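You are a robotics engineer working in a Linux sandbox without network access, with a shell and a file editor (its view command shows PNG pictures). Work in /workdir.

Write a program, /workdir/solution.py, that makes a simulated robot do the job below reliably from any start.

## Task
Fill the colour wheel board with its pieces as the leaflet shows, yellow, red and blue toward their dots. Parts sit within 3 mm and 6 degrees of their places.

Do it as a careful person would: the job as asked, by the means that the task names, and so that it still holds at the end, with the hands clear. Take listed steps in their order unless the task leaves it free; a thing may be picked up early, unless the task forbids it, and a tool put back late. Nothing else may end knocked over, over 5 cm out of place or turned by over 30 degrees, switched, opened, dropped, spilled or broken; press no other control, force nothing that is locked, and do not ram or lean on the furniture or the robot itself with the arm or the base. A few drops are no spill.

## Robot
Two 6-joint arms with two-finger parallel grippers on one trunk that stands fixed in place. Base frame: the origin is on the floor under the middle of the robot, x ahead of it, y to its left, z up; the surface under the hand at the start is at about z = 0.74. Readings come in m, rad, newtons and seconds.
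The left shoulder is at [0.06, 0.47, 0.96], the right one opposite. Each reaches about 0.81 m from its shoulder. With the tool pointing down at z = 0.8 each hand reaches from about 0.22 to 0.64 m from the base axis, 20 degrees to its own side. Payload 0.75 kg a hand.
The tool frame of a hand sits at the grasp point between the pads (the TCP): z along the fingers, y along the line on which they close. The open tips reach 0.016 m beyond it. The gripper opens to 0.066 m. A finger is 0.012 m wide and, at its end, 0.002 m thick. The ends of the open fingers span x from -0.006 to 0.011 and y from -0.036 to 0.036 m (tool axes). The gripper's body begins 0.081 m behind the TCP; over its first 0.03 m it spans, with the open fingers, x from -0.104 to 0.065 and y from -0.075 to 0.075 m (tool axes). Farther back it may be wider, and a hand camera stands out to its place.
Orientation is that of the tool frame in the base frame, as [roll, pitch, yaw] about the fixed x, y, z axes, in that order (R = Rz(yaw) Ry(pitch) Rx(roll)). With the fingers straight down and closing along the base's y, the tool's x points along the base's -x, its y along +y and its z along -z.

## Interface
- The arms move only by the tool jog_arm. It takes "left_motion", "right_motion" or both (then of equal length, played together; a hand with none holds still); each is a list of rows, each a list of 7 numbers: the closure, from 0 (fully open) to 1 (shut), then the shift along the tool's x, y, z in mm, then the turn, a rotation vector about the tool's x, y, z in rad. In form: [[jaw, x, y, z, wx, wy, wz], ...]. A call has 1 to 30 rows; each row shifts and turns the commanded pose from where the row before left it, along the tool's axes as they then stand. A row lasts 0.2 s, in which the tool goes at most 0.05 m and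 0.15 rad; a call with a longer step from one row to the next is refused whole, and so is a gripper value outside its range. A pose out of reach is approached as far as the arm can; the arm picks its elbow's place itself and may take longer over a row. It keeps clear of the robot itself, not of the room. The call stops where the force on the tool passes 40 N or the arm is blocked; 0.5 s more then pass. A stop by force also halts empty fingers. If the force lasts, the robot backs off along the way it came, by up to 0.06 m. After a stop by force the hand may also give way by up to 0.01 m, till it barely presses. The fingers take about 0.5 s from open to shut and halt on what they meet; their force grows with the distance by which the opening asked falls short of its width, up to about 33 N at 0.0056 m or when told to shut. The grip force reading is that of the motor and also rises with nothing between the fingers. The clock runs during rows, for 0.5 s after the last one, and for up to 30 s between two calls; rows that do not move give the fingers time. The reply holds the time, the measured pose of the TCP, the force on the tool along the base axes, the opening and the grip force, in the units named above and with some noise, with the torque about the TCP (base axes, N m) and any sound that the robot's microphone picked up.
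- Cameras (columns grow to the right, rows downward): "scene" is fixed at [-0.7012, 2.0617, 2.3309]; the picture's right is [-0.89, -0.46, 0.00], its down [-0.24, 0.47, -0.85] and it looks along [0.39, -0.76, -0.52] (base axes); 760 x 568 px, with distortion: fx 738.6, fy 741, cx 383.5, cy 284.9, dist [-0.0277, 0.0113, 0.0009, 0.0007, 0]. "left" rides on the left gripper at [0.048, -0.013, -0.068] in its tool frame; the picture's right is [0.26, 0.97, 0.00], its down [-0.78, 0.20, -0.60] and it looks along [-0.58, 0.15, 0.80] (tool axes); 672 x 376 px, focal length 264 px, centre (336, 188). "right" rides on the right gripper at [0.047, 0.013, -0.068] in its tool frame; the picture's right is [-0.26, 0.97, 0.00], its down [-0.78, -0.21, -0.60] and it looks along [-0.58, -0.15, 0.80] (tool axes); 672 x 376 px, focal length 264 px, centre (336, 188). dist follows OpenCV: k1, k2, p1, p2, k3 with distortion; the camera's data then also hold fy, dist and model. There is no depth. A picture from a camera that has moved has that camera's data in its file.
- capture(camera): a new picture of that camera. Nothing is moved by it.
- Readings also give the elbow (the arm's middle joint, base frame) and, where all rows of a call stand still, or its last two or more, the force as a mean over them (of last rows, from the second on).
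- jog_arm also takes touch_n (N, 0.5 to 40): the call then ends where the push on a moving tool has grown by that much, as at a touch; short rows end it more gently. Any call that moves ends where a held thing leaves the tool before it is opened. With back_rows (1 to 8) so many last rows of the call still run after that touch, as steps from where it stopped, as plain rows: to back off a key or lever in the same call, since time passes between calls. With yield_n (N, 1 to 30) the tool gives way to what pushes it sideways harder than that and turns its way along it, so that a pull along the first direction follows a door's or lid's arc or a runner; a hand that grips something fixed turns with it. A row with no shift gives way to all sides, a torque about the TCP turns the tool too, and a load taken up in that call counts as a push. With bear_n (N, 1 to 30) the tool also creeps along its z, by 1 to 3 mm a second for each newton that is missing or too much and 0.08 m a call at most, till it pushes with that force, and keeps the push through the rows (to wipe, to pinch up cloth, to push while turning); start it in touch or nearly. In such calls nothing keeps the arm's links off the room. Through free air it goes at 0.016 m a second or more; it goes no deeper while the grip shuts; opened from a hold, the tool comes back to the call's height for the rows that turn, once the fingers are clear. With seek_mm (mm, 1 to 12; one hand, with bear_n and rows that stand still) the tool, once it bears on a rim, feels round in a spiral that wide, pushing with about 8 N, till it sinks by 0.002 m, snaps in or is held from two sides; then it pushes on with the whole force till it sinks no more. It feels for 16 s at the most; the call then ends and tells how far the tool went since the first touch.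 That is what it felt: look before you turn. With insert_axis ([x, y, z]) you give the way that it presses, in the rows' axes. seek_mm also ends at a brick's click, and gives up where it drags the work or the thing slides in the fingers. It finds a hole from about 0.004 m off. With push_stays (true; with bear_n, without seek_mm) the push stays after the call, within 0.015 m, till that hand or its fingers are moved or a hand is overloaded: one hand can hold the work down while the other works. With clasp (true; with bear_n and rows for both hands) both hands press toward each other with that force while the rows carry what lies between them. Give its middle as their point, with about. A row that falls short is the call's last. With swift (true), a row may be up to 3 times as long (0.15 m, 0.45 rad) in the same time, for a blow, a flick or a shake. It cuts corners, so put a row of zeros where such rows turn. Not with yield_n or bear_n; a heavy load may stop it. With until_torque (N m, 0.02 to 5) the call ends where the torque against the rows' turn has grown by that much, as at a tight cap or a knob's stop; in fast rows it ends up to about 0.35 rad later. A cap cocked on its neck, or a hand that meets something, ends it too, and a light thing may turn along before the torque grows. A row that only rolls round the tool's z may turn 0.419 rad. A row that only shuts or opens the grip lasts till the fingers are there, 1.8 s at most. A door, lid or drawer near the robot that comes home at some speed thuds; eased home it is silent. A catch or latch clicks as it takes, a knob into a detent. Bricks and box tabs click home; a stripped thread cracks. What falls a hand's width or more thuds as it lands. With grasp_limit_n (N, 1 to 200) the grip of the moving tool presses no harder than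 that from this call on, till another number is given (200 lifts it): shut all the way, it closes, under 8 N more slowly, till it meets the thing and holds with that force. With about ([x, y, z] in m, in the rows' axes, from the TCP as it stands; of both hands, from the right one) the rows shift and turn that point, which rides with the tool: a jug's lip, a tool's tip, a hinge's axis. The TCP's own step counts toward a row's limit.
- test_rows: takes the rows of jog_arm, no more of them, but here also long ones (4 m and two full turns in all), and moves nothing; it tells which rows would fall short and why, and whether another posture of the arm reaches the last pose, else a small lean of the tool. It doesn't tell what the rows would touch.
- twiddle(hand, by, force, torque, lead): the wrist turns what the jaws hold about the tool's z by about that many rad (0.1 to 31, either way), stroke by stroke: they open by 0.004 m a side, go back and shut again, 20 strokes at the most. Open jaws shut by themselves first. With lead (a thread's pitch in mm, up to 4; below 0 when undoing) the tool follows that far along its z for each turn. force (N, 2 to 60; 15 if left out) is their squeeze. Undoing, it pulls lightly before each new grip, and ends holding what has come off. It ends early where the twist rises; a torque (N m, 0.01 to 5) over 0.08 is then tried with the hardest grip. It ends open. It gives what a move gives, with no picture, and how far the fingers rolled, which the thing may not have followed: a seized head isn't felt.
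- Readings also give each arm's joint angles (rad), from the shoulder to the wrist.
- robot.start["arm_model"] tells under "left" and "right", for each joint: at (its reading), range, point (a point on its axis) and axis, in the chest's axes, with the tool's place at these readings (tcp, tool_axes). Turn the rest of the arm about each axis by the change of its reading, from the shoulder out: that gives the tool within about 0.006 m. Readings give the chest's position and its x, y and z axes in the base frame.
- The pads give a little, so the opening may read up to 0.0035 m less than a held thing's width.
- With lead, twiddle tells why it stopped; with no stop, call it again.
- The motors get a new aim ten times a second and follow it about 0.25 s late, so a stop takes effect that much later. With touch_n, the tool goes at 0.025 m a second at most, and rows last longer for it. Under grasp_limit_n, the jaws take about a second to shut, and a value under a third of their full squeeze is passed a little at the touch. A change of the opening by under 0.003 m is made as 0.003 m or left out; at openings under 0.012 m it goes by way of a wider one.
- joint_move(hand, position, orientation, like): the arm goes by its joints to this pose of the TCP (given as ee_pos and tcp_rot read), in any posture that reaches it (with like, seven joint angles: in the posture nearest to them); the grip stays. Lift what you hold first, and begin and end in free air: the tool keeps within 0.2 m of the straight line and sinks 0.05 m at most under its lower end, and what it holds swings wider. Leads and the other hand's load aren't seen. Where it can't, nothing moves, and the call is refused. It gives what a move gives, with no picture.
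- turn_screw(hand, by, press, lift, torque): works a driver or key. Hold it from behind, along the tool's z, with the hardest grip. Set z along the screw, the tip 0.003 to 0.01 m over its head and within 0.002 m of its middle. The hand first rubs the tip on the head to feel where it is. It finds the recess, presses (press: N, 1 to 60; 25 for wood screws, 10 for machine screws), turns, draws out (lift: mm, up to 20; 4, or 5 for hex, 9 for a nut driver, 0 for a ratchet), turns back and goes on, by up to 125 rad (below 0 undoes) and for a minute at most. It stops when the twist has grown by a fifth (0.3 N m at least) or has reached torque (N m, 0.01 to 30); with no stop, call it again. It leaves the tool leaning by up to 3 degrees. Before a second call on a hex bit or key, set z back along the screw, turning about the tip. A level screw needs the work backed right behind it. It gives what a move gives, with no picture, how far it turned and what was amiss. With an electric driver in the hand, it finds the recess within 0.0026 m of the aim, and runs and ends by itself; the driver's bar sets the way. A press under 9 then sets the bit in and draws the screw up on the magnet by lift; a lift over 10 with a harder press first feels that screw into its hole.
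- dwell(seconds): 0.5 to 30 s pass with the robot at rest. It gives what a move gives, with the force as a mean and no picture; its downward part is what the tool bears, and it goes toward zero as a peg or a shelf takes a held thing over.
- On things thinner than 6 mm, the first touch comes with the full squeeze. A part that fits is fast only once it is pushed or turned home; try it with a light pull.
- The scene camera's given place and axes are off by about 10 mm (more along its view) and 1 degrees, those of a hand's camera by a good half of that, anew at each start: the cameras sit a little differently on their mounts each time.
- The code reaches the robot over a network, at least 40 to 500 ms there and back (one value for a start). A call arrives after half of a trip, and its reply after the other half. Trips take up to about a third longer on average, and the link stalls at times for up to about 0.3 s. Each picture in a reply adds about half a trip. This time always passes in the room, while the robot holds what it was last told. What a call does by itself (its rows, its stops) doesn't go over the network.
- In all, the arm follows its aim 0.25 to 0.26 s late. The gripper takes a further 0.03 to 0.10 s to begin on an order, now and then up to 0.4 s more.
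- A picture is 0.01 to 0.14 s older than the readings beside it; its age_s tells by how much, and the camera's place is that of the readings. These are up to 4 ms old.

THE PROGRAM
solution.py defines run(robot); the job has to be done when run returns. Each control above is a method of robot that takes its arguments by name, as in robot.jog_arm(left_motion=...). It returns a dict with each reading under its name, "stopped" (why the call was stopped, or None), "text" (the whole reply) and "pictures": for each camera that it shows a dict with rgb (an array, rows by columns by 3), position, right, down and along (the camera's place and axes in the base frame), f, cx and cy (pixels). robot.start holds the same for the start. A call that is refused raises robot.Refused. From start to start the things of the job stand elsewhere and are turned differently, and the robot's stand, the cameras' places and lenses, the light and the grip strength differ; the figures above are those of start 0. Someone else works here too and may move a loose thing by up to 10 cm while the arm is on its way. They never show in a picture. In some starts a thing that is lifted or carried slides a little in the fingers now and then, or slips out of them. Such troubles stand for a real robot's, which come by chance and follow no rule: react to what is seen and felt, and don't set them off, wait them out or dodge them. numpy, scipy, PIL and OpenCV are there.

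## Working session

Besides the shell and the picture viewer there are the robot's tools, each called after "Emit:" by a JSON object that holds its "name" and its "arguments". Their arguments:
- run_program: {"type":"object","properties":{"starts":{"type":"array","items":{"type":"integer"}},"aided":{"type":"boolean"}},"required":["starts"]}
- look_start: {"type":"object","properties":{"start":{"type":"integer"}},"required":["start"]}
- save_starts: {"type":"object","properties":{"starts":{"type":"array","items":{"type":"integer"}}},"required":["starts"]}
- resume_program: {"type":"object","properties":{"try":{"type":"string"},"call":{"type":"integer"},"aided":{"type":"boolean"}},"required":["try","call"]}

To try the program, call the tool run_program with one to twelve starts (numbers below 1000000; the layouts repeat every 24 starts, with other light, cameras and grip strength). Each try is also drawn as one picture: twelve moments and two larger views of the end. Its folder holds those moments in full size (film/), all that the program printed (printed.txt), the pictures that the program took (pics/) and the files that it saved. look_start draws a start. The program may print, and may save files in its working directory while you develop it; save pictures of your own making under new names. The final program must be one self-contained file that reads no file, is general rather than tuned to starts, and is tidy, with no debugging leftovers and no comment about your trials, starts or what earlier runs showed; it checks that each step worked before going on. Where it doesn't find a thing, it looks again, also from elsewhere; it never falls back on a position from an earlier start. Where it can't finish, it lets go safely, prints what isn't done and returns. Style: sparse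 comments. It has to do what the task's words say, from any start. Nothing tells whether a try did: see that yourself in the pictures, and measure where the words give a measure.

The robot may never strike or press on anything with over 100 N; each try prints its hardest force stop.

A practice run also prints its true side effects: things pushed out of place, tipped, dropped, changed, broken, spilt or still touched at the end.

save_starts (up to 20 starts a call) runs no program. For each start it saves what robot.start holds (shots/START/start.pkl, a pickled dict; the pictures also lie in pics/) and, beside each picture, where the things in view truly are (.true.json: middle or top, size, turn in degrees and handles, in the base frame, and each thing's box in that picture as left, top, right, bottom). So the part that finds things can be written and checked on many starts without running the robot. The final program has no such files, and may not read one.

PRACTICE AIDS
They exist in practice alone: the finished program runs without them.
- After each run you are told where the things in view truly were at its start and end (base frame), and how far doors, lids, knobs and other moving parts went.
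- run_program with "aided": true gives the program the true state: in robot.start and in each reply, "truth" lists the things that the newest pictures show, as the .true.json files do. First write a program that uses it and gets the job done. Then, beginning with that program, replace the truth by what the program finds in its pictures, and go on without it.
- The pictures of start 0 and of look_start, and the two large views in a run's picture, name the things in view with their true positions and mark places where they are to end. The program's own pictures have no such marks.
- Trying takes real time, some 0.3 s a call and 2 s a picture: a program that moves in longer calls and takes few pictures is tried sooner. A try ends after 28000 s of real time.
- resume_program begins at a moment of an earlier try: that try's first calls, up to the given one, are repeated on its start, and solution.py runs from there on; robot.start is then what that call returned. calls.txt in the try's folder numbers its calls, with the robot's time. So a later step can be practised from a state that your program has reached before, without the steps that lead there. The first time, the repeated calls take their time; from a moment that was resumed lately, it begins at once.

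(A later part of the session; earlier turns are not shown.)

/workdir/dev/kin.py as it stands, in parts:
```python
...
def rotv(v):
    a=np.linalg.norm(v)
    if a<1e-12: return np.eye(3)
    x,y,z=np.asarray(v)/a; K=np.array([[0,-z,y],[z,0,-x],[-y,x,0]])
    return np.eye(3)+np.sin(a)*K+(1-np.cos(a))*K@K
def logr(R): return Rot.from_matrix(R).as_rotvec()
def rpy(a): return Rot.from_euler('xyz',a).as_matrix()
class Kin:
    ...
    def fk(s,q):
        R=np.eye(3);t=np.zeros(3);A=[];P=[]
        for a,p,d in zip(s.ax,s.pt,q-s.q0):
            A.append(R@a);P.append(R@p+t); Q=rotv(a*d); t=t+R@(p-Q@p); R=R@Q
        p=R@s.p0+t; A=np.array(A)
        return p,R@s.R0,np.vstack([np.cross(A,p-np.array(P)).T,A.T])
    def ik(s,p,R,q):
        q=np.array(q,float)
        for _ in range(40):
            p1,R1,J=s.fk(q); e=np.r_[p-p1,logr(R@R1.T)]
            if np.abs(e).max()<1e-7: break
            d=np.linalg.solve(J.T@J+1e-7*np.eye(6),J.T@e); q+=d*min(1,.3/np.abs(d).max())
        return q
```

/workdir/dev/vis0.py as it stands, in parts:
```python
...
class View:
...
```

View /workdir/v/a.png

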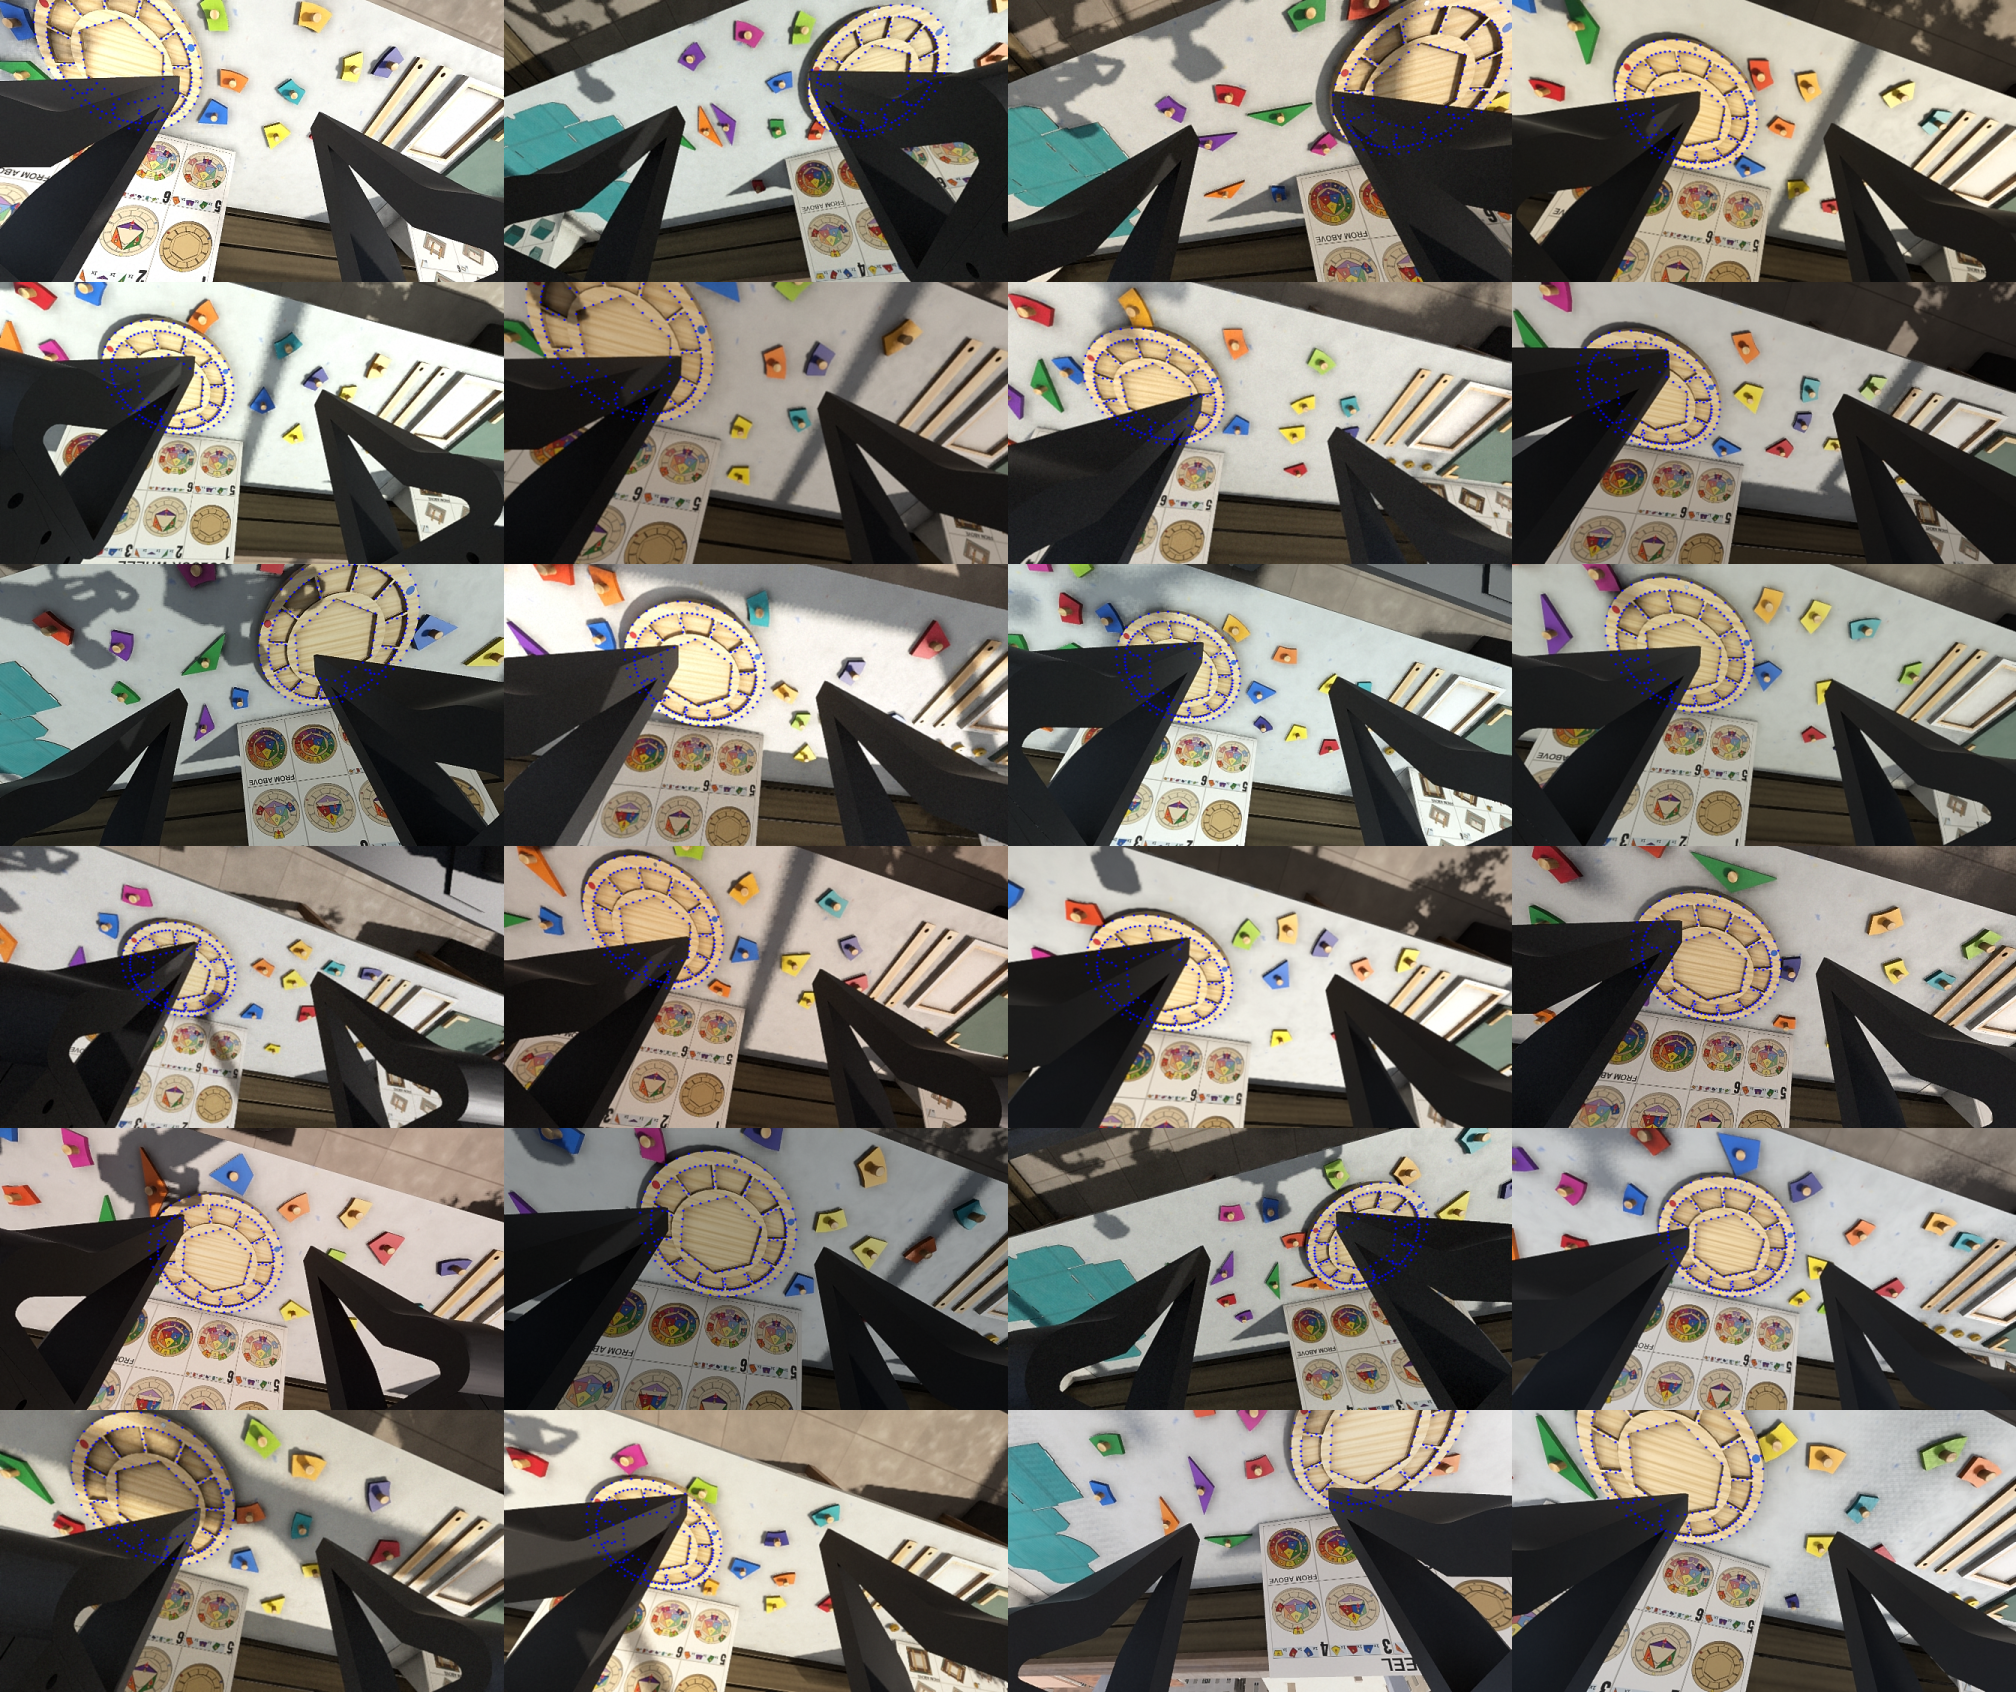

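```bash
cd /workdir; cat > dev/g2.py <<'E'
import sys;sys.path.insert(0,'dev');sys.path.insert(0,'.')
from vis0 import *; import pickle,json
np.set_printoptions(suppress=True,linewidth=200,precision=3)
B=pickle.load(open('dev/g1.pkl','rb'))
st=pickle.load(open('shots/0/start.pkl','rb'));K=Kin(st,'right')
print(K.rng.T); 
q=np.zeros(6);
R=np.eye(3);t=np.zeros(3)
for a,p,d in zip(K.ax,K.pt,q-K.q0):
    print(R@a,R@p+t); Q=rotv(a*d); t=t+R@(p-Q@p); R=R@Q
print(K.fk(q)[:2])
for s in range(24):
    st=pickle.load(open(f'shots/{s}/start.pkl','rb'));S={h:Kin(st,h).pt[0] for h in('left','right')}
    c=B[s][:2,3];d=[min(np.linalg.norm(c+.094*np.array([np.cos(a),np.sin(a)])-S[h][:2]) for h in S) for a in np.radians(-30*np.arange(12))]
    T={}
    for cam in('scene','left','right'):
        for t in json.load(open(f'shots/{s}/pics/000_{cam}.true.json'))['things']: T[t['name']]=t
    pd=sorted([(round(min(np.linalg.norm(np.array(t['centre'][:2])-S[h][:2]) for h in S),3),n) for n,t in T.items()])[::-1]
    print(s,np.array(st['chest position']),np.round(d,2),pd[:3],pd[-1],len(T))
E
python3 dev/g2.py
```

```text
[[-3.054 -1.815  0.035 -3.054 -1.833 -3.054]
 [ 3.054  1.222  3.107  3.054  2.199  3.054]]
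[0. 0. 1.] [ 0.06  -0.47   0.912]
[-0.  1.  0.] [ 0.06 -0.47  0.96]
[-0.  1. -0.] [ 0.12 -0.47  1.26]
[ 0. -0.  1.] [ 0.12 -0.47  1.46]
[-0.  1. -0.] [ 0.12 -0.47  1.56]
[ 0. -0.  1.] [ 0.12  -0.47   1.665]
(array([ 0.12, -0.47,  1.76]), array([[ 1.   , -0.001, -0.001],
       [ 0.001,  1.   ,  0.   ],
       [ 0.001, -0.   ,  1.   ]]))
0 [0.   0.   0.96] [0.6  0.56 0.51 0.46 0.43 0.43 0.46 0.5  0.55 0.59 0.61 0.62] [(np.float64(0.608), 'blue kite'), (np.float64(0.579), 'red segment'), (np.float64(0.534), 'orange segment')] (np.float64(0.224), 'violet segment') 16
1 [-0.   -0.    0.96] [0.68 0.64 0.59 0.54 0.52 0.52 0.54 0.58 0.57 0.6  0.64 0.69] [(np.float64(0.674), 'red segment'), (np.float64(0.659), 'indigo segment'), (np.float64(0.605), 'vermilion segment')] (np.float64(0.304), 'violet segment') 16
2 [ 0.   -0.    0.96] [0.7  0.68 0.63 0.59 0.56 0.57 0.57 0.54 0.54 0.57 0.61 0.66] [(np.float64(0.663), 'blue segment'), (np.float64(0.611), 'yellow segment'), (np.float64(0.608), 'magenta segment')] (np.float64(0.297), 'turquoise segment') 16
3 [-0.   -0.    0.96] [0.69 0.65 0.61 0.56 0.53 0.53 0.56 0.59 0.59 0.62 0.66 0.71] [(np.float64(0.654), 'blue kite'), (np.float64(0.623), 'yellow kite'), (np.float64(0.605), 'red kite')] (np.float64(0.265), 'magenta segment') 16
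4 [ 0.   -0.    0.96] [0.67 0.69 0.64 0.6  0.58 0.58 0.53 0.51 0.51 0.53 0.58 0.63] [(np.float64(0.632), 'green segment'), (np.float64(0.551), 'red kite'), (np.float64(0.532), 'yellow kite')] (np.float64(0.308), 'violet segment') 16
5 [-0.   -0.    0.96] [0.67 0.7  0.65 0.61 0.59 0.59 0.54 0.51 0.51 0.54 0.59 0.64] [(np.float64(0.701), 'yellow kite'), (np.float64(0.582), 'yellow segment'), (np.float64(0.555), 'orange triangle')] (np.float64(0.31), 'amber segment') 16
6 [ 0.   -0.    0.96] [0.72 0.73 0.7  0.65 0.63 0.62 0.57 0.55 0.55 0.58 0.63 0.68] [(np.float64(0.711), 'vermilion segment'), (np.float64(0.673), 'red kite'), (np.float64(0.604), 'blue kite')] (np.float64(0.381), 'lime segment') 16
7 [0.   0.   0.96] [0.7  0.66 0.61 0.57 0.53 0.53 0.55 0.6  0.62 0.65 0.69 0.72] [(np.float64(0.689), 'blue kite'), (np.float64(0.632), 'red segment'), (np.float64(0.606), 'red kite')] (np.float64(0.367), 'green segment') 16
8 [-0.    0.    0.96] [0.65 0.65 0.6  0.56 0.54 0.55 0.52 0.49 0.49 0.51 0.56 0.61] [(np.float64(0.609), 'red kite'), (np.float64(0.577), 'blue segment'), (np.float64(0.542), 'orange triangle')] (np.float64(0.273), 'vermilion segment') 16
9 [-0.   -0.    0.96] [0.69 0.68 0.63 0.59 0.56 0.56 0.57 0.54 0.54 0.56 0.61 0.65] [(np.float64(0.656), 'yellow kite'), (np.float64(0.573), 'lime segment'), (np.float64(0.539), 'orange triangle')] (np.float64(0.3), 'violet segment') 16
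10 [-0.   -0.    0.96] [0.68 0.63 0.59 0.54 0.52 0.52 0.56 0.53 0.52 0.55 0.59 0.64] [(np.float64(0.618), 'orange triangle'), (np.float64(0.55), 'indigo segment'), (np.float64(0.523), 'red kite')] (np.float64(0.312), 'violet segment') 16
11 [-0.   -0.    0.96] [0.66 0.62 0.57 0.53 0.5  0.5  0.53 0.57 0.58 0.6  0.65 0.68] [(np.float64(0.614), 'red kite'), (np.float64(0.613), 'indigo segment'), (np.float64(0.587), 'blue segment')] (np.float64(0.295), 'green segment') 16
12 [-0.   -0.    0.96] [0.7  0.69 0.64 0.59 0.57 0.57 0.57 0.54 0.54 0.57 0.61 0.66] [(np.float64(0.643), 'yellow segment'), (np.float64(0.621), 'green segment'), (np.float64(0.555), 'blue kite')] (np.float64(0.295), 'indigo segment') 16
13 [0.   0.   0.96] [0.68 0.7  0.66 0.62 0.59 0.58 0.54 0.51 0.52 0.54 0.59 0.64] [(np.float64(0.609), 'orange segment'), (np.float64(0.57), 'blue segment'), (np.float64(0.521), 'yellow segment')] (np.float64(0.318), 'turquoise segment') 16
14 [ 0.   -0.    0.96] [0.73 0.69 0.64 0.6  0.57 0.57 0.59 0.61 0.6  0.63 0.68 0.72] [(np.float64(0.64), 'orange triangle'), (np.float64(0.636), 'yellow kite'), (np.float64(0.63), 'violet triangle')] (np.float64(0.328), 'yellow segment') 16
15 [-0.   -0.    0.96] [0.67 0.69 0.65 0.61 0.58 0.58 0.54 0.51 0.51 0.54 0.59 0.63] [(np.float64(0.672), 'orange triangle'), (np.float64(0.667), 'violet segment'), (np.float64(0.599), 'orange segment')] (np.float64(0.287), 'lime segment') 16
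16 [-0.    0.    0.96] [0.69 0.7  0.68 0.64 0.62 0.59 0.54 0.52 0.52 0.55 0.6  0.65] [(np.float64(0.643), 'green segment'), (np.float64(0.605), 'violet segment'), (np.float64(0.569), 'yellow kite')] (np.float64(0.332), 'indigo segment') 16
17 [-0.    0.    0.96] [0.62 0.64 0.64 0.61 0.58 0.53 0.48 0.46 0.46 0.49 0.53 0.58] [(np.float64(0.531), 'magenta segment'), (np.float64(0.505), 'red segment'), (np.float64(0.499), 'blue kite')] (np.float64(0.24), 'turquoise segment') 16
18 [-0.   -0.    0.96] [0.72 0.68 0.63 0.59 0.56 0.56 0.59 0.58 0.57 0.6  0.65 0.69] [(np.float64(0.637), 'orange triangle'), (np.float64(0.621), 'orange segment'), (np.float64(0.62), 'violet segment')] (np.float64(0.329), 'blue kite') 16
19 [ 0.   -0.    0.96] [0.68 0.7  0.66 0.61 0.59 0.59 0.54 0.52 0.52 0.55 0.59 0.64] [(np.float64(0.583), 'yellow segment'), (np.float64(0.579), 'orange triangle'), (np.float64(0.57), 'red segment')] (np.float64(0.293), 'amber segment') 16
20 [ 0.   -0.    0.96] [0.67 0.64 0.59 0.54 0.52 0.53 0.55 0.52 0.51 0.54 0.58 0.63] [(np.float64(0.594), 'yellow kite'), (np.float64(0.582), 'red segment'), (np.float64(0.547), 'blue kite')] (np.float64(0.231), 'violet segment') 16
21 [0.   0.   0.96] [0.74 0.7  0.65 0.61 0.58 0.58 0.61 0.59 0.59 0.62 0.66 0.71] [(np.float64(0.684), 'amber segment'), (np.float64(0.663), 'blue segment'), (np.float64(0.628), 'yellow kite')] (np.float64(0.3), 'vermilion segment') 16
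22 [-0.    0.    0.96] [0.58 0.61 0.57 0.53 0.52 0.52 0.47 0.44 0.43 0.45 0.49 0.54] [(np.float64(0.493), 'orange segment'), (np.float64(0.485), 'red segment'), (np.float64(0.463), 'violet segment')] (np.float64(0.165), 'turquoise segment') 16
23 [0.   0.   0.96] [0.59 0.55 0.5  0.46 0.43 0.43 0.46 0.51 0.55 0.59 0.61 0.61] [(np.float64(0.695), 'indigo segment'), (np.float64(0.539), 'yellow segment'), (np.float64(0.531), 'yellow kite')] (np.float64(0.251), 'violet triangle') 16
```

```bash
cd /workdir; cat > dev/k2.py <<'E'
import sys;sys.path.insert(0,'dev');sys.path.insert(0,'.')
from vis0 import *; import pickle
np.set_printoptions(suppress=True,linewidth=200,precision=3)
L=pickle.load(open('runs/005_start0/log.pkl','rb'));h='right';K=Kin(L[0][3],h)
E=[];T=[];M=[]
for k,(tag,hh,qc,r) in enumerate(L):
    if hh!=h: continue
    if tag.startswith('cap'):
        p=L[k-1][3];v=View(r['pictures'][h]);R=rpy(p[h+'_tcp_rot'])
        M.append(np.r_[(v.T[:3,3]-p[h+'_ee_pos']-R@[.0475,.013,-.068])*1000,logr(R.T@v.T[:3,:3])*1000,r['pictures'][h].get('age_s',0)]);continue
    q=np.array(r[h+'_joint angles'])[K.idx];p,R,J=K.fk(q);E.append(qc-q);T.append(J.T@np.r_[r[h+'_contact_force'],r[h+'_wrist_torque']])
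E=np.array(E);T=np.array(T)
for j in range(6):
    A=np.c_[E[3:120,j],np.ones(117)];x=np.linalg.lstsq(A,T[3:120,j],rcond=None)[0];print(j,x,np.std(A@x-T[3:120,j]),np.std(T[3:120,j]))
print(np.array(M)[:26]); print(L[5][3])
E
python3 dev/k2.py; grep -E '^j[0124]' runs/005_start0/printed.txt | sed -e 's/\[[^]]*\] q-cmd//' | cut -c1-110
```

```text
0 [-9.812  0.008] 0.29060993672182106 0.29114356791528306
1 [-53.31   -0.224] 1.182297408440813 1.2694134343930281
2 [-219.04     0.751] 2.0240913882833187 2.2467618788900245
3 [-3.115  0.034] 0.11324442670758514 0.11346266049154373
4 [-47.859   0.009] 1.2431205982439553 1.2594652816224776
5 [-1.255 -0.003] 0.026179675402475587 0.026443191201667098
[[   0.96     0.036   -1.454 -447.904 -582.218 1758.274    0.082]
 [   1.21    -0.122   -0.883 -446.15  -580.606 1758.722    0.08 ]
 [   1.545   -0.125   -1.015 -446.043 -582.18  1759.466    0.078]
 [   1.335    0.094   -0.801 -446.277 -582.117 1758.409    0.086]
 [   1.391    0.216   -1.001 -446.314 -584.264 1758.601    0.093]
 [   1.197   -0.228   -1.065 -446.648 -580.882 1758.189    0.068]
 [   1.236    0.003   -0.767 -446.642 -581.384 1757.95     0.086]
 [   1.36    -0.172   -0.774 -446.149 -582.153 1757.592    0.081]
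 [   1.26     0.296   -0.988 -446.586 -582.042 1758.851    0.064]
 [   0.895   -0.068   -1.038 -445.637 -582.144 1759.044    0.082]
 [   1.147    0.013   -0.777 -446.951 -582.679 1759.118    0.081]
 [   1.213    0.092   -0.721 -446.769 -582.811 1757.372    0.079]
 [   1.232    0.163   -0.841 -444.954 -582.259 1758.191    0.062]
 [   1.079    0.201   -0.521 -446.448 -582.162 1759.842    0.067]
 [   1.142    0.269   -0.926 -450.097 -581.133 1759.066    0.063]
 [   0.924    0.006   -0.728 -446.624 -582.218 1758.774    0.081]
 [   1.258    0.053   -0.922 -446.862 -581.841 1759.655    0.088]
 [   1.185    0.105   -0.828 -447.225 -582.088 1759.213    0.072]
 [   1.102    0.266   -0.82  -447.556 -581.82  1758.502    0.067]
 [   1.136   -0.021   -1.1   -445.562 -581.682 1758.395    0.069]
 [   0.806   -0.13    -0.82  -448.002 -582.192 1759.122    0.062]
 [   0.868    0.019   -0.687 -446.294 -582.415 1759.309    0.067]
 [   0.806   -0.03    -0.82  -448.091 -582.12  1759.514    0.072]
 [   1.474   -0.017   -0.553 -446.712 -581.515 1758.663    0.08 ]
 [   1.348   -0.111   -0.606 -445.575 -581.416 1759.634    0.083]
 [   1.249   -0.037   -0.58  -446.974 -580.338 1758.597    0.069]]
{'stopped': None, 'time': 7.5, 'left_ee_pos': [0.3481, 0.2488, 0.9931], 'left_tcp_rot': [3.138, -0.011, -3.136], 'left_contact_force': [7.8, -6.2, 0.7], 'left_wrist_torque': [0.15, 0.15, 0.0], 'left_grip_width': 0.0659, 'left_grasp_force': 0.0, 'left_joint angles': [0.653, 0.044, 0.0, 1.745, 0.005, 1.367, 0.656], 'left_elbow': [0.118, 0.426, 1.2571], 'right_ee_pos': [0.42, -0.1075, 0.8448], 'right_tcp_rot': [-3.14, 0.005, -3.14], 'right_contact_force': [-2.2, -1.7, 2.3], 'right_wrist_torque': [0.03, 0.06, 0.0], 'right_grip_width': 0.0137, 'right_grasp_force': 0.1, 'right_joint angles': [0.791, 0.668, 0.0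, 1.292, -0.005, 1.178, 0.789], 'right_elbow': [0.224, -0.305, 1.159], "right joints allow a turn about the tool's z of": [2.269, -3.84], 'chest position': [0.0001, 0.0001, 0.9599], 'chest axes': [[1.0, 0.0, 0.0], [0.0, 1.0, 0.0], [0.0, 0.0, 1.0]], 'truth': [{'name': 'yellow segment', 'centre': [0.341, 0.282, 0.752], 'size': [0.053, 0.033, 0.025], 'yaw': 23.0, 'tilt': 0, 'foot_top_z': [0.74, 0.765]}, {'name': 'amber segment', 'centre': [0.29, 0.178, 0.753], 'size': [0.053, 0.033, 0.026], 'yaw': 89.0, 'tilt': 0, 'foot_top_z': [0.74, 0.766]}, {'name': 'orange segment', 'centre': [0.425, 0.08, 0.752], 'size': [0.053, 0.033, 0.025], 'yaw': 87.0, 'tilt': 0, 'foot_top_z': [0.74, 0.765]}, {'name': 'vermilion segment', 'centre': [0.315, -0.532, 0.753], 'size': [0.053, 0.033, 0.026], 'yaw': 128.0, 'tilt': 0, 'foot_top_z': [0.74, 0.766]}, {'name': 'magenta segment', 'centre': [0.339, -0.263, 0.753], 'size': [0.053, 0.033, 0.026], 'yaw': -25.0, 'tilt': 0, 'foot_top_z': [0.74, 0.766]}, {'name': 'violet segment', 'centre': [0.281, -0.434, 0.752], 'size': [0.053, 0.033, 0.025], 'yaw': 145.0, 'tilt': 0, 'foot_top_z': [0.74, 0.765]}, {'name': 'indigo segment', 'centre': [0.316, 0.343, 0.753], 'size': [0.053, 0.033, 0.026], 'yaw': 170.0, 'tilt': 0, 'foot_top_z': [0.74, 0.766]}, {'name': 'blue segment', 'centre': [0.428, -0.258, 0.752], 'size': [0.053, 0.033, 0.025], 'yaw': -168.0, 'tilt': 0, 'foot_top_z': [0.74, 0.765]}, {'name': 'turquoise segment', 'centre': [0.413, 0.196, 0.753], 'size': [0.053, 0.033, 0.026], 'yaw': -111.0, 'tilt': 0, 'foot_top_z': [0.74, 0.766]}, {'name': 'green segment', 'centre': [0.462, -0.567, 0.752], 'size': [0.053, 0.033, 0.025], 'yaw': -51.0, 'tilt': 0, 'foot_top_z': [0.74, 0.765]}, {'name': 'lime segment', 'centre': [0.331, 0.029, 0.753], 'size': [0.053, 0.033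, 0.026], 'yaw': 31.0, 'tilt': 0, 'foot_top_z': [0.74, 0.766]}, {'name': 'yellow kite', 'centre': [0.519, 0.2, 0.752], 'size': [0.061, 0.07, 0.025], 'yaw': -87.0, 'tilt': 0, 'foot_top_z': [0.74, 0.765]}, {'name': 'red kite', 'centre': [0.476, 0.3, 0.752], 'size': [0.061, 0.07, 0.025], 'yaw': 103.0, 'tilt': 0, 'foot_top_z': [0.74, 0.765]}, {'name': 'blue kite', 'centre': [0.506, 0.057, 0.752], 'size': [0.061, 0.07, 0.025], 'yaw': -137.0, 'tilt': 0, 'foot_top_z': [0.74, 0.765]}, {'name': 'orange triangle', 'centre': [0.519, -0.424, 0.752], 'size': [0.118, 0.035, 0.025], 'yaw': 4.0, 'tilt': 0, 'foot_top_z': [0.74, 0.765]}, {'name': 'violet triangle', 'centre': [0.402, -0.368, 0.752], 'size': [0.118, 0.035, 0.025], 'yaw': -96.0, 'tilt': 0, 'foot_top_z': [0.74, 0.765]}], 'pictures': {}}
j0_1 right 1  [ -0.  -3. -12.  -6.  11.   5.] [2.2 0.3 4.8] None [-2.2, -1.7, 2.3] 7.5
j0_2 right 1  [  1.  -3.  -9. -10.   6.   7.] [2.  0.4 3.8] None [2.2, 2.2, 3.3] 8.5
j0_3 right 1  [  2.  -1.  -7. -11.   4.   8.] [2.1 0.1 3. ] None [-6.8, -5.7, 1.0] 9.5
j0_4 right 1  [  1.  -1.  -9. -11.   6.  10.] [2.  0.2 2.7] None [2.3, 0.8, 2.6] 10.5
j0_5 right 1  [-3. -1. -7. -8.  6.  7.] [ 2.9 -1.1  2.5] None [-4.0, -4.3, 0.3] 11.5
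j0_6 right 1  [ -1.   1.  -9. -11.   8.   7.] [ 2.7 -1.   2.3] None [3.4, 3.7, 2.2] 12.5
j0_5 right 1  [  5.   1.  -7. -11.   6.   7.] [0.5 0.7 2. ] None [3.1, 3.7, 2.5] 14.0
j0_4 right 1  [  3.   1.  -5. -11.   6.   7.] [0.9 0.3 1.8] None [2.7, 2.9, 2.0] 15.1
j0_3 right 1  [  5.   1.  -4. -10.   1.   5.] [0.1 0.6 1. ] None [5.4, 5.6, 1.9] 16.1
j0_2 right 1  [  6.   1.  -2. -10.  -1.   5.] [-0.6  1.   0.4] None [5.1, 5.1, 1.8] 17.2
j0_1 right 1  [ 5.  1.  0. -8. -1.  5.] [-0.1  0.4  0.2] None [2.3, 1.4, 1.6] 18.2
j0_0 right 1  [ 2.  1.  0. -8. -1.  5.] [ 0.1 -0.1  0.2] None [2.1, 2.3, 2.0] 19.2
j0_-1 right 1  [  3.   1.   0. -11.  -1.   7.] [ 0.  -0.4  0.1] None [-2.6, -2.5, 0.1] 20.7
j0_-2 right 1  [ 4.  1.  2. -8. -1.  3.] [-0.2 -0.2 -0.2] None [-1.0, -0.1, 1.4] 21.7
j0_-3 right 1  [ 4.  1.  2. -8. -1.  3.] [-0.5  0.4 -0.1] None [-5.9, -6.9, 0.8] 22.8
j0_-4 right 1  [ 2.  1.  2. -6. -1.  3.] [ 0.1 -0.3 -0.1] None [-4.1, -2.6, 0.9] 23.8
j0_-5 right 1  [  4.   1.   0. -10.  -1.   5.] [-0.2 -0.1 -0.2] None [-8.1, -7.0, 0.0] 24.8
j0_-6 right 1  [ 1.  1.  0. -8. -1.  5.] [ 0.4 -0.5 -0.1] None [-4.6, -5.1, 0.0] 25.8
j0_-3 right 1  [-4.  1.  0. -6.  1.  1.] [ 2.3 -2.3 -0.2] None [-6.2, -5.5, 1.1] 27.3
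j0_0 right 1  [ -3.   1.  -2. -10.   1.   5.] [ 2.1 -2.1 -0.2] None [-0.7, -1.4, 1.5] 28.3
j1_1 right 1  [ -1.  -3.  -2. -10.  -5.   7.] [ 2.9 -0.7  2.7] None [3.9, 3.6, 4.0] 29.8
j1_2 right 1  [ -0.  -2.   0. -10.   2.   7.] [ 1.6 -1.6  1.8] None [-9.9, -10.7, 0.1] 30.8
j1_3 right 1  [ -0.  -7.  -2. -10.   1.   7.] [ 2.3 -0.7  3.6] None [-1.9, -1.5, 4.1] 31.9
j1_4 right 1  [ -0.  -7.  -2. -11.  -1.   7.] [ 2.6 -0.8  4.2] None [-2.6, -2.5, 3.2] 32.9
j1_5 right 1  [-0. -5. -2. -8.  1.  7.] [ 1.6 -0.2  2.4] None [-5.1, -4.8, 1.8] 33.9
j1_6 right 1  [-0. -7. -2. -8.  1.  7.] [ 2.  -0.1  3.9] None [0.1, -0.2, 3.9] 34.9
j1_5 right 1  [-0.  1.  0. -8. -1.  7.] [ 1.3 -0.9  0.6] None [-6.1, -6.5, 0.6] 36.4
j1_4 right 1  [-0.  7. -2. -6.  2. -0.] [ 0.3 -1.7 -2.3] None [-5.6, -5.6, -0.1] 37.4
j1_3 right 1  [-1. 13. -2. -6.  4. -0.] [-0.2 -2.4 -5.3] None [-9.1, -8.1, -1.9] 38.4
j1_2 right 1  [-0. 19. -4. -8.  4. -0.] [-0.5 -2.9 -8. ] None [-6.1, -4.9, -1.5] 39.5
j1_1 right 1  [ -0.  25.  -5. -10.   8.  -0.] [ -0.7  -3.9 -10.6] None [5.0, 3.6, -2.6] 40.5
j1_0 right 1  [ -0.  29.  -5. -10.   6.   1.] [ -1.3  -4.1 -13.5] None [3.5, 2.5, -3.6] 41.5
j1_-1 right 1  [ -0.  35.  -5. -10.   6.   1.] [ -1.6  -4.1 -15.9] None [8.0, 8.1, -3.5] 43.0
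j1_-2 right 1  [ -0.  36.  -5. -10.   8.   1.] [ -1.6  -4.4 -16.7] None [2.5, 4.1, -6.2] 44.0
j1_-3 right 1  [ -0.  36.  -5. -10.   8.   1.] [ -1.8  -4.2 -16.8] None [4.5, 4.7, -4.9] 45.0
j1_-4 right 1  [ -0.  39.  -5. -10.   8.   1.] [ -1.7  -4.4 -18. ] None [5.1, 5.2, -5.1] 46.1
j1_-5 right 1  [ -0.  36.  -5. -10.   6.   1.] [ -1.1  -3.9 -16.4] None [7.8, 9.2, -2.9] 47.1
j1_-6 right 1  [ -0.  39.  -5. -10.   6.   1.] [ -1.2  -3.8 -17.7] None [2.2, 2.1, -5.6] 48.1
j1_-3 right 1  [ -0.  19.  -5. -10.   6.   1.] [ 0.4 -2.5 -8.1] None [-1.3, 0.7, -2.0] 49.6
j1_0 right 1  [ -1.   1.  -5. -10.   6.  -0.] [ 2.3 -1.7  1.2] None [-3.5, -2.0, 2.1] 50.6
j2_1 right 1  [ -3.   3. -11. -10.   4.  -0.] [ 3.8 -0.5  2.3] None [-1.8, -2.3, 1.1] 52.1
j2_2 right 1  [ -1.   3.  -7. -10.   4.  -0.] [ 2.8 -1.7  0.7] None [5.9, 5.3, 2.7] 53.1
j2_3 right 1  [ -3.   3. -10.  -6.   2.  -0.] [3.4 0.1 1.7] None [4.1, 3.4, 1.5] 54.1
j2_4 right 1  [-3.  3. -5. -8.  2. -0.] [ 2.2 -1.1  0.2] None [6.3, 6.0, 2.5] 55.2
j2_5 right 1  [-3.  3. -9. -8.  4. -0.] [ 3.2 -0.6  1.5] None [-0.4, -0.9, 0.2] 56.2
j2_6 right 1  [-3.  3. -3. -8.  2. -0.] [ 2.2 -1.8 -0.6] None [6.4, 6.1, 2.0] 57.2
j2_5 right 1  [-3.  3.  5. -8.  1. -0.] [ 0.5 -3.5 -2.6] None [-1.0, -1.5, 0.6] 58.7
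j2_4 right 1  [-1.  3.  2. -8.  4. -0.] [ 0.4 -3.6 -2.1] None [-6.5, -7.7, -1.0] 59.8
j2_3 right 1  [-1.  3. -1. -8.  9. -0.] [ 0.5 -3.5 -1. ] None [-9.9, -11.1, -0.8] 60.8
j2_2 right 1  [ -1.   3.   0. -10.   8.  -0.] [ 0.4 -3.7 -1.6] None [-2.4, -3.1, 1.4] 61.9
j2_1 right 1  [ -1.   3.   2. -10.   9.  -0.] [-0.3 -4.3 -2.2] None [-9.8, -9.5, -1.8] 62.9
j2_0 right 1  [ -1.   3.   8. -10.   8.   1.] [-1.1 -5.  -3.5] None [-7.9, -8.9, -2.2] 63.9
j2_-1 right 1  [ -1.   3.   4. -11.   8.   3.] [-0.8 -4.  -2.9] None [-8.8, -9.4, -1.9] 65.4
j2_-2 right 1  [ -0.   3.   8. -11.   8.   5.] [-2.3 -4.4 -3.7] None [-7.9, -7.3, -0.6] 66.4
j2_-3 right 1  [-0.  3.  9. -6.  8.  5.] [-2.8 -4.  -3.9] None [-7.3, -8.4, -1.0] 67.4
j2_-4 right 1  [-0.  3.  6. -8.  8.  3.] [-2.  -3.5 -3.2] None [-9.6, -8.7, -1.8] 68.5
j2_-5 right 1  [-0.  3.  9. -8.  8.  5.] [-2.5 -4.4 -3.9] None [-6.5, -4.9, -1.3] 69.5
j2_-6 right 1  [ -0.   3.   1. -10.   9.   3.] [-1.3 -3.  -1.8] None [-6.7, -7.4, -1.0] 70.5
j2_-3 right 1  [ -0.   3. -10.  -6.   8.   3.] [1.2 0.2 1. ] None [3.1, 3.7, 1.3] 72.0
j2_0 right 1  [ -0.   4. -12.  -6.   8.   3.] [1.8 0.8 1.7] None [5.6, 4.9, 0.9] 73.0
j4_1 right 1  [ -1.   4.  -4. -10.   2.   3.] [ 2.  -1.4 -1. ] None [4.7, 4.2, 0.6] 97.2
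j4_2 right 1  [-3.  4. -4. -6.  3. -0.] [ 1.6 -1.9 -1.1] None [-4.6, -3.1, 0.1] 98.2
j4_3 right 1  [-3.  4. -4. -6. -2. -0.] [ 2.3 -1.3 -1.2] None [4.7, 6.7, -0.3] 99.3
j4_4 right 1  [ -3.   4.  -2. -10.   5.  -0.] [ 1.6 -2.8 -1.8] None [-6.7, -8.2, -0.6] 100.3
j4_5 right 1  [ -3.   4.  -4. -10.  -0.  -0.] [ 2.4 -1.9 -1.7] None [1.4, 0.5, -0.1] 101.3
j4_6 right 1  [-3.  4. -5. -4.  7. -0.] [ 1.2 -2.1 -0.8] None [-8.9, -8.7, -1.3] 102.3
j4_5 right 1  [-3.  4. -5. -4. 13. -0.] [ 0.7 -2.7 -0.6] None [0.0, 0.2, 0.4] 103.8
j4_4 right 1  [-3.  6. -5. -6.  8. -0.] [ 1.6 -2.3 -0.7] None [1.9, 2.9, 1.8] 104.8
j4_3 right 1  [-3.  6. -5. -6. 12.  1.] [ 0.6 -2.9 -0.6] None [-8.3, -7.3, 0.7] 105.9
j4_2 right 1  [-1.  6. -7. -6.  8.  1.] [ 1.5 -1.8 -0.9] None [2.2, 1.2, 1.2] 106.9
j4_1 right 1  [-1.  6. -5. -6. 10.  1.] [ 0.8 -2.5 -1. ] None [2.7, 3.8, 1.8] 107.9
j4_0 right 1  [-1.  6. -5. -8. 16.  1.] [ 0.1 -3.2 -1.1] None [-2.2, -2.8, 1.3] 108.9
j4_-1 right 1  [-1.  6. -5. -8. 12.  3.] [ 0.7 -2.6 -1.4] None [3.3, 1.2, 1.2] 110.4
j4_-2 right 1  [ -1.   6.  -5. -10.   7.   3.] [ 1.5 -2.  -1.3] None [7.3, 6.5, 2.2] 111.5
j4_-3 right 1  [ -1.   6.  -5. -10.  10.   3.] [ 0.9 -2.6 -1.5] None [3.9, 3.9, 1.6] 112.5
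j4_-4 right 1  [ -1.   6.  -4. -10.   5.   3.] [ 1.1 -2.5 -1.8] None [7.2, 7.1, 2.0] 113.5
j4_-5 right 1  [ -1.   6.  -4. -10.  11.   3.] [ 0.3 -3.3 -2. ] None [3.2, 2.7, 1.8] 114.5
j4_-6 right 1  [ -1.   6.  -2. -11.   5.   3.] [ 0.9 -2.9 -2.2] None [6.9, 6.1, 1.5] 115.6
j4_-3 right 1  [-1.  6.  2. -6. -8.  3.] [ 1.3 -1.4 -3. ] None [6.1, 6.9, 0.2] 117.1
j4_0 right 1  [-1.  6.  3. -8.  1.  3.] [ 0.2 -2.9 -3.7] None [-3.3, -3.0, -1.5] 118.1
```

```bash
cd /workdir; cat dev/kin.py > solution.py; cat >> solution.py <<'E'
import pickle,time
np.set_printoptions(suppress=True,linewidth=200,precision=4)
LOG=[]
def down(yaw,pitch=0): return rotv([0,0,yaw])@rotv([0,pitch,0])@np.diag([-1.,1,-1])
def run(robot):
    K={h:Kin(robot.start,h) for h in('left','right')}
    C={h:(K[h].p0.copy(),K[h].R0.copy()) for h in K}
    Q={h:K[h].q0.copy() for h in K}
    t0=time.time()
    def rec(tag,h,r):
        LOG.append((tag,h,Q[h].copy(),{k:v for k,v in r.items() if k!='text'})); return r
    def go(h,p,R,jaw=0,tag='go',hold=0,step=.03):
        p0,R0=C[h]; p=np.array(p,float)
        rv=logr(R0.T@R)
        n=int(max(1,np.ceil(np.linalg.norm(p-p0)/step),np.ceil(np.linalg.norm(rv)/0.14)))
        rows=[];Rk=R0
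        for k in range(n):
            rows.append([jaw,*(Rk.T@(p-p0)/n*1000),*(rv/n)]); Rk=Rk@rotv(rv/n)
            Q[h]=K[h].ik(p0+(p-p0)*(k+1)/n,Rk,Q[h])
        rows+=[[jaw,0,0,0,0,0,0]]*hold
        C[h]=(p,R)
        r=rec(tag,h,robot.jog_arm(**{h+'_motion':[[float(x) for x in w] for w in rows]}))
        q=np.array(r[h+'_joint angles'])[K[h].idx];Rm=rpy(r[h+'_tcp_rot'])
        print(tag,h,n,np.round(Q[h],2),'q-cmd',np.round((q-Q[h])*1000),r[h+'_ee_pos'],'tilt',np.round(np.degrees(np.arcsin(Rm[2,0])),1),r['stopped'],r[h+'_contact_force'],r['time'],round(time.time()-t0,1),flush=True)
        return r
    def cap(h,tag=''):
        r=robot.capture(camera=h); LOG.append(('cap'+tag,h,Q[h].copy(),dict(r)))
    rec('start','right',robot.start)
    print(time.strftime('%H:%M:%S'))
    go('left',[0.42,0.10,0.93],down(-1.5,-.7))
    for y in (0,1.5,2.8):
        go('right',[0.42,-0.15,0.88],down(y),.8); cap('left'); cap('right')
    go('right',[0.42,-0.2,0.9],down(1.5),.8)
    go('left',[0.35,0.25,1.0],down(0))
    h='right'
    for yaw,tilts in((1.5,(0,30,45,55,65,75)),(-1.5,(-30,-40,-50,-60,-70))):
        go(h,[.56,-.52,.92],down(0),.8)
        for t in tilts:
            R=down(yaw,-np.radians(t))
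            go(h,[.56,-.52,.88],R,.8)
            go(h,[.56,-.52,.82],R,.8)
            for z in np.arange(.80,.70,-.02):
                r=go(h,[.56,-.52,z],R,.8,tag=f't{t}',hold=2,step=.01)
                if r[h+'_ee_pos'][2]-z>.028: break
            if t in(45,-40): cap(h)
            go(h,[.56,-.52,.88],R,.8)
    print(time.strftime('%H:%M:%S'))
    pickle.dump(LOG,open('log.pkl','wb'))
E
```

```text
(no output)
```

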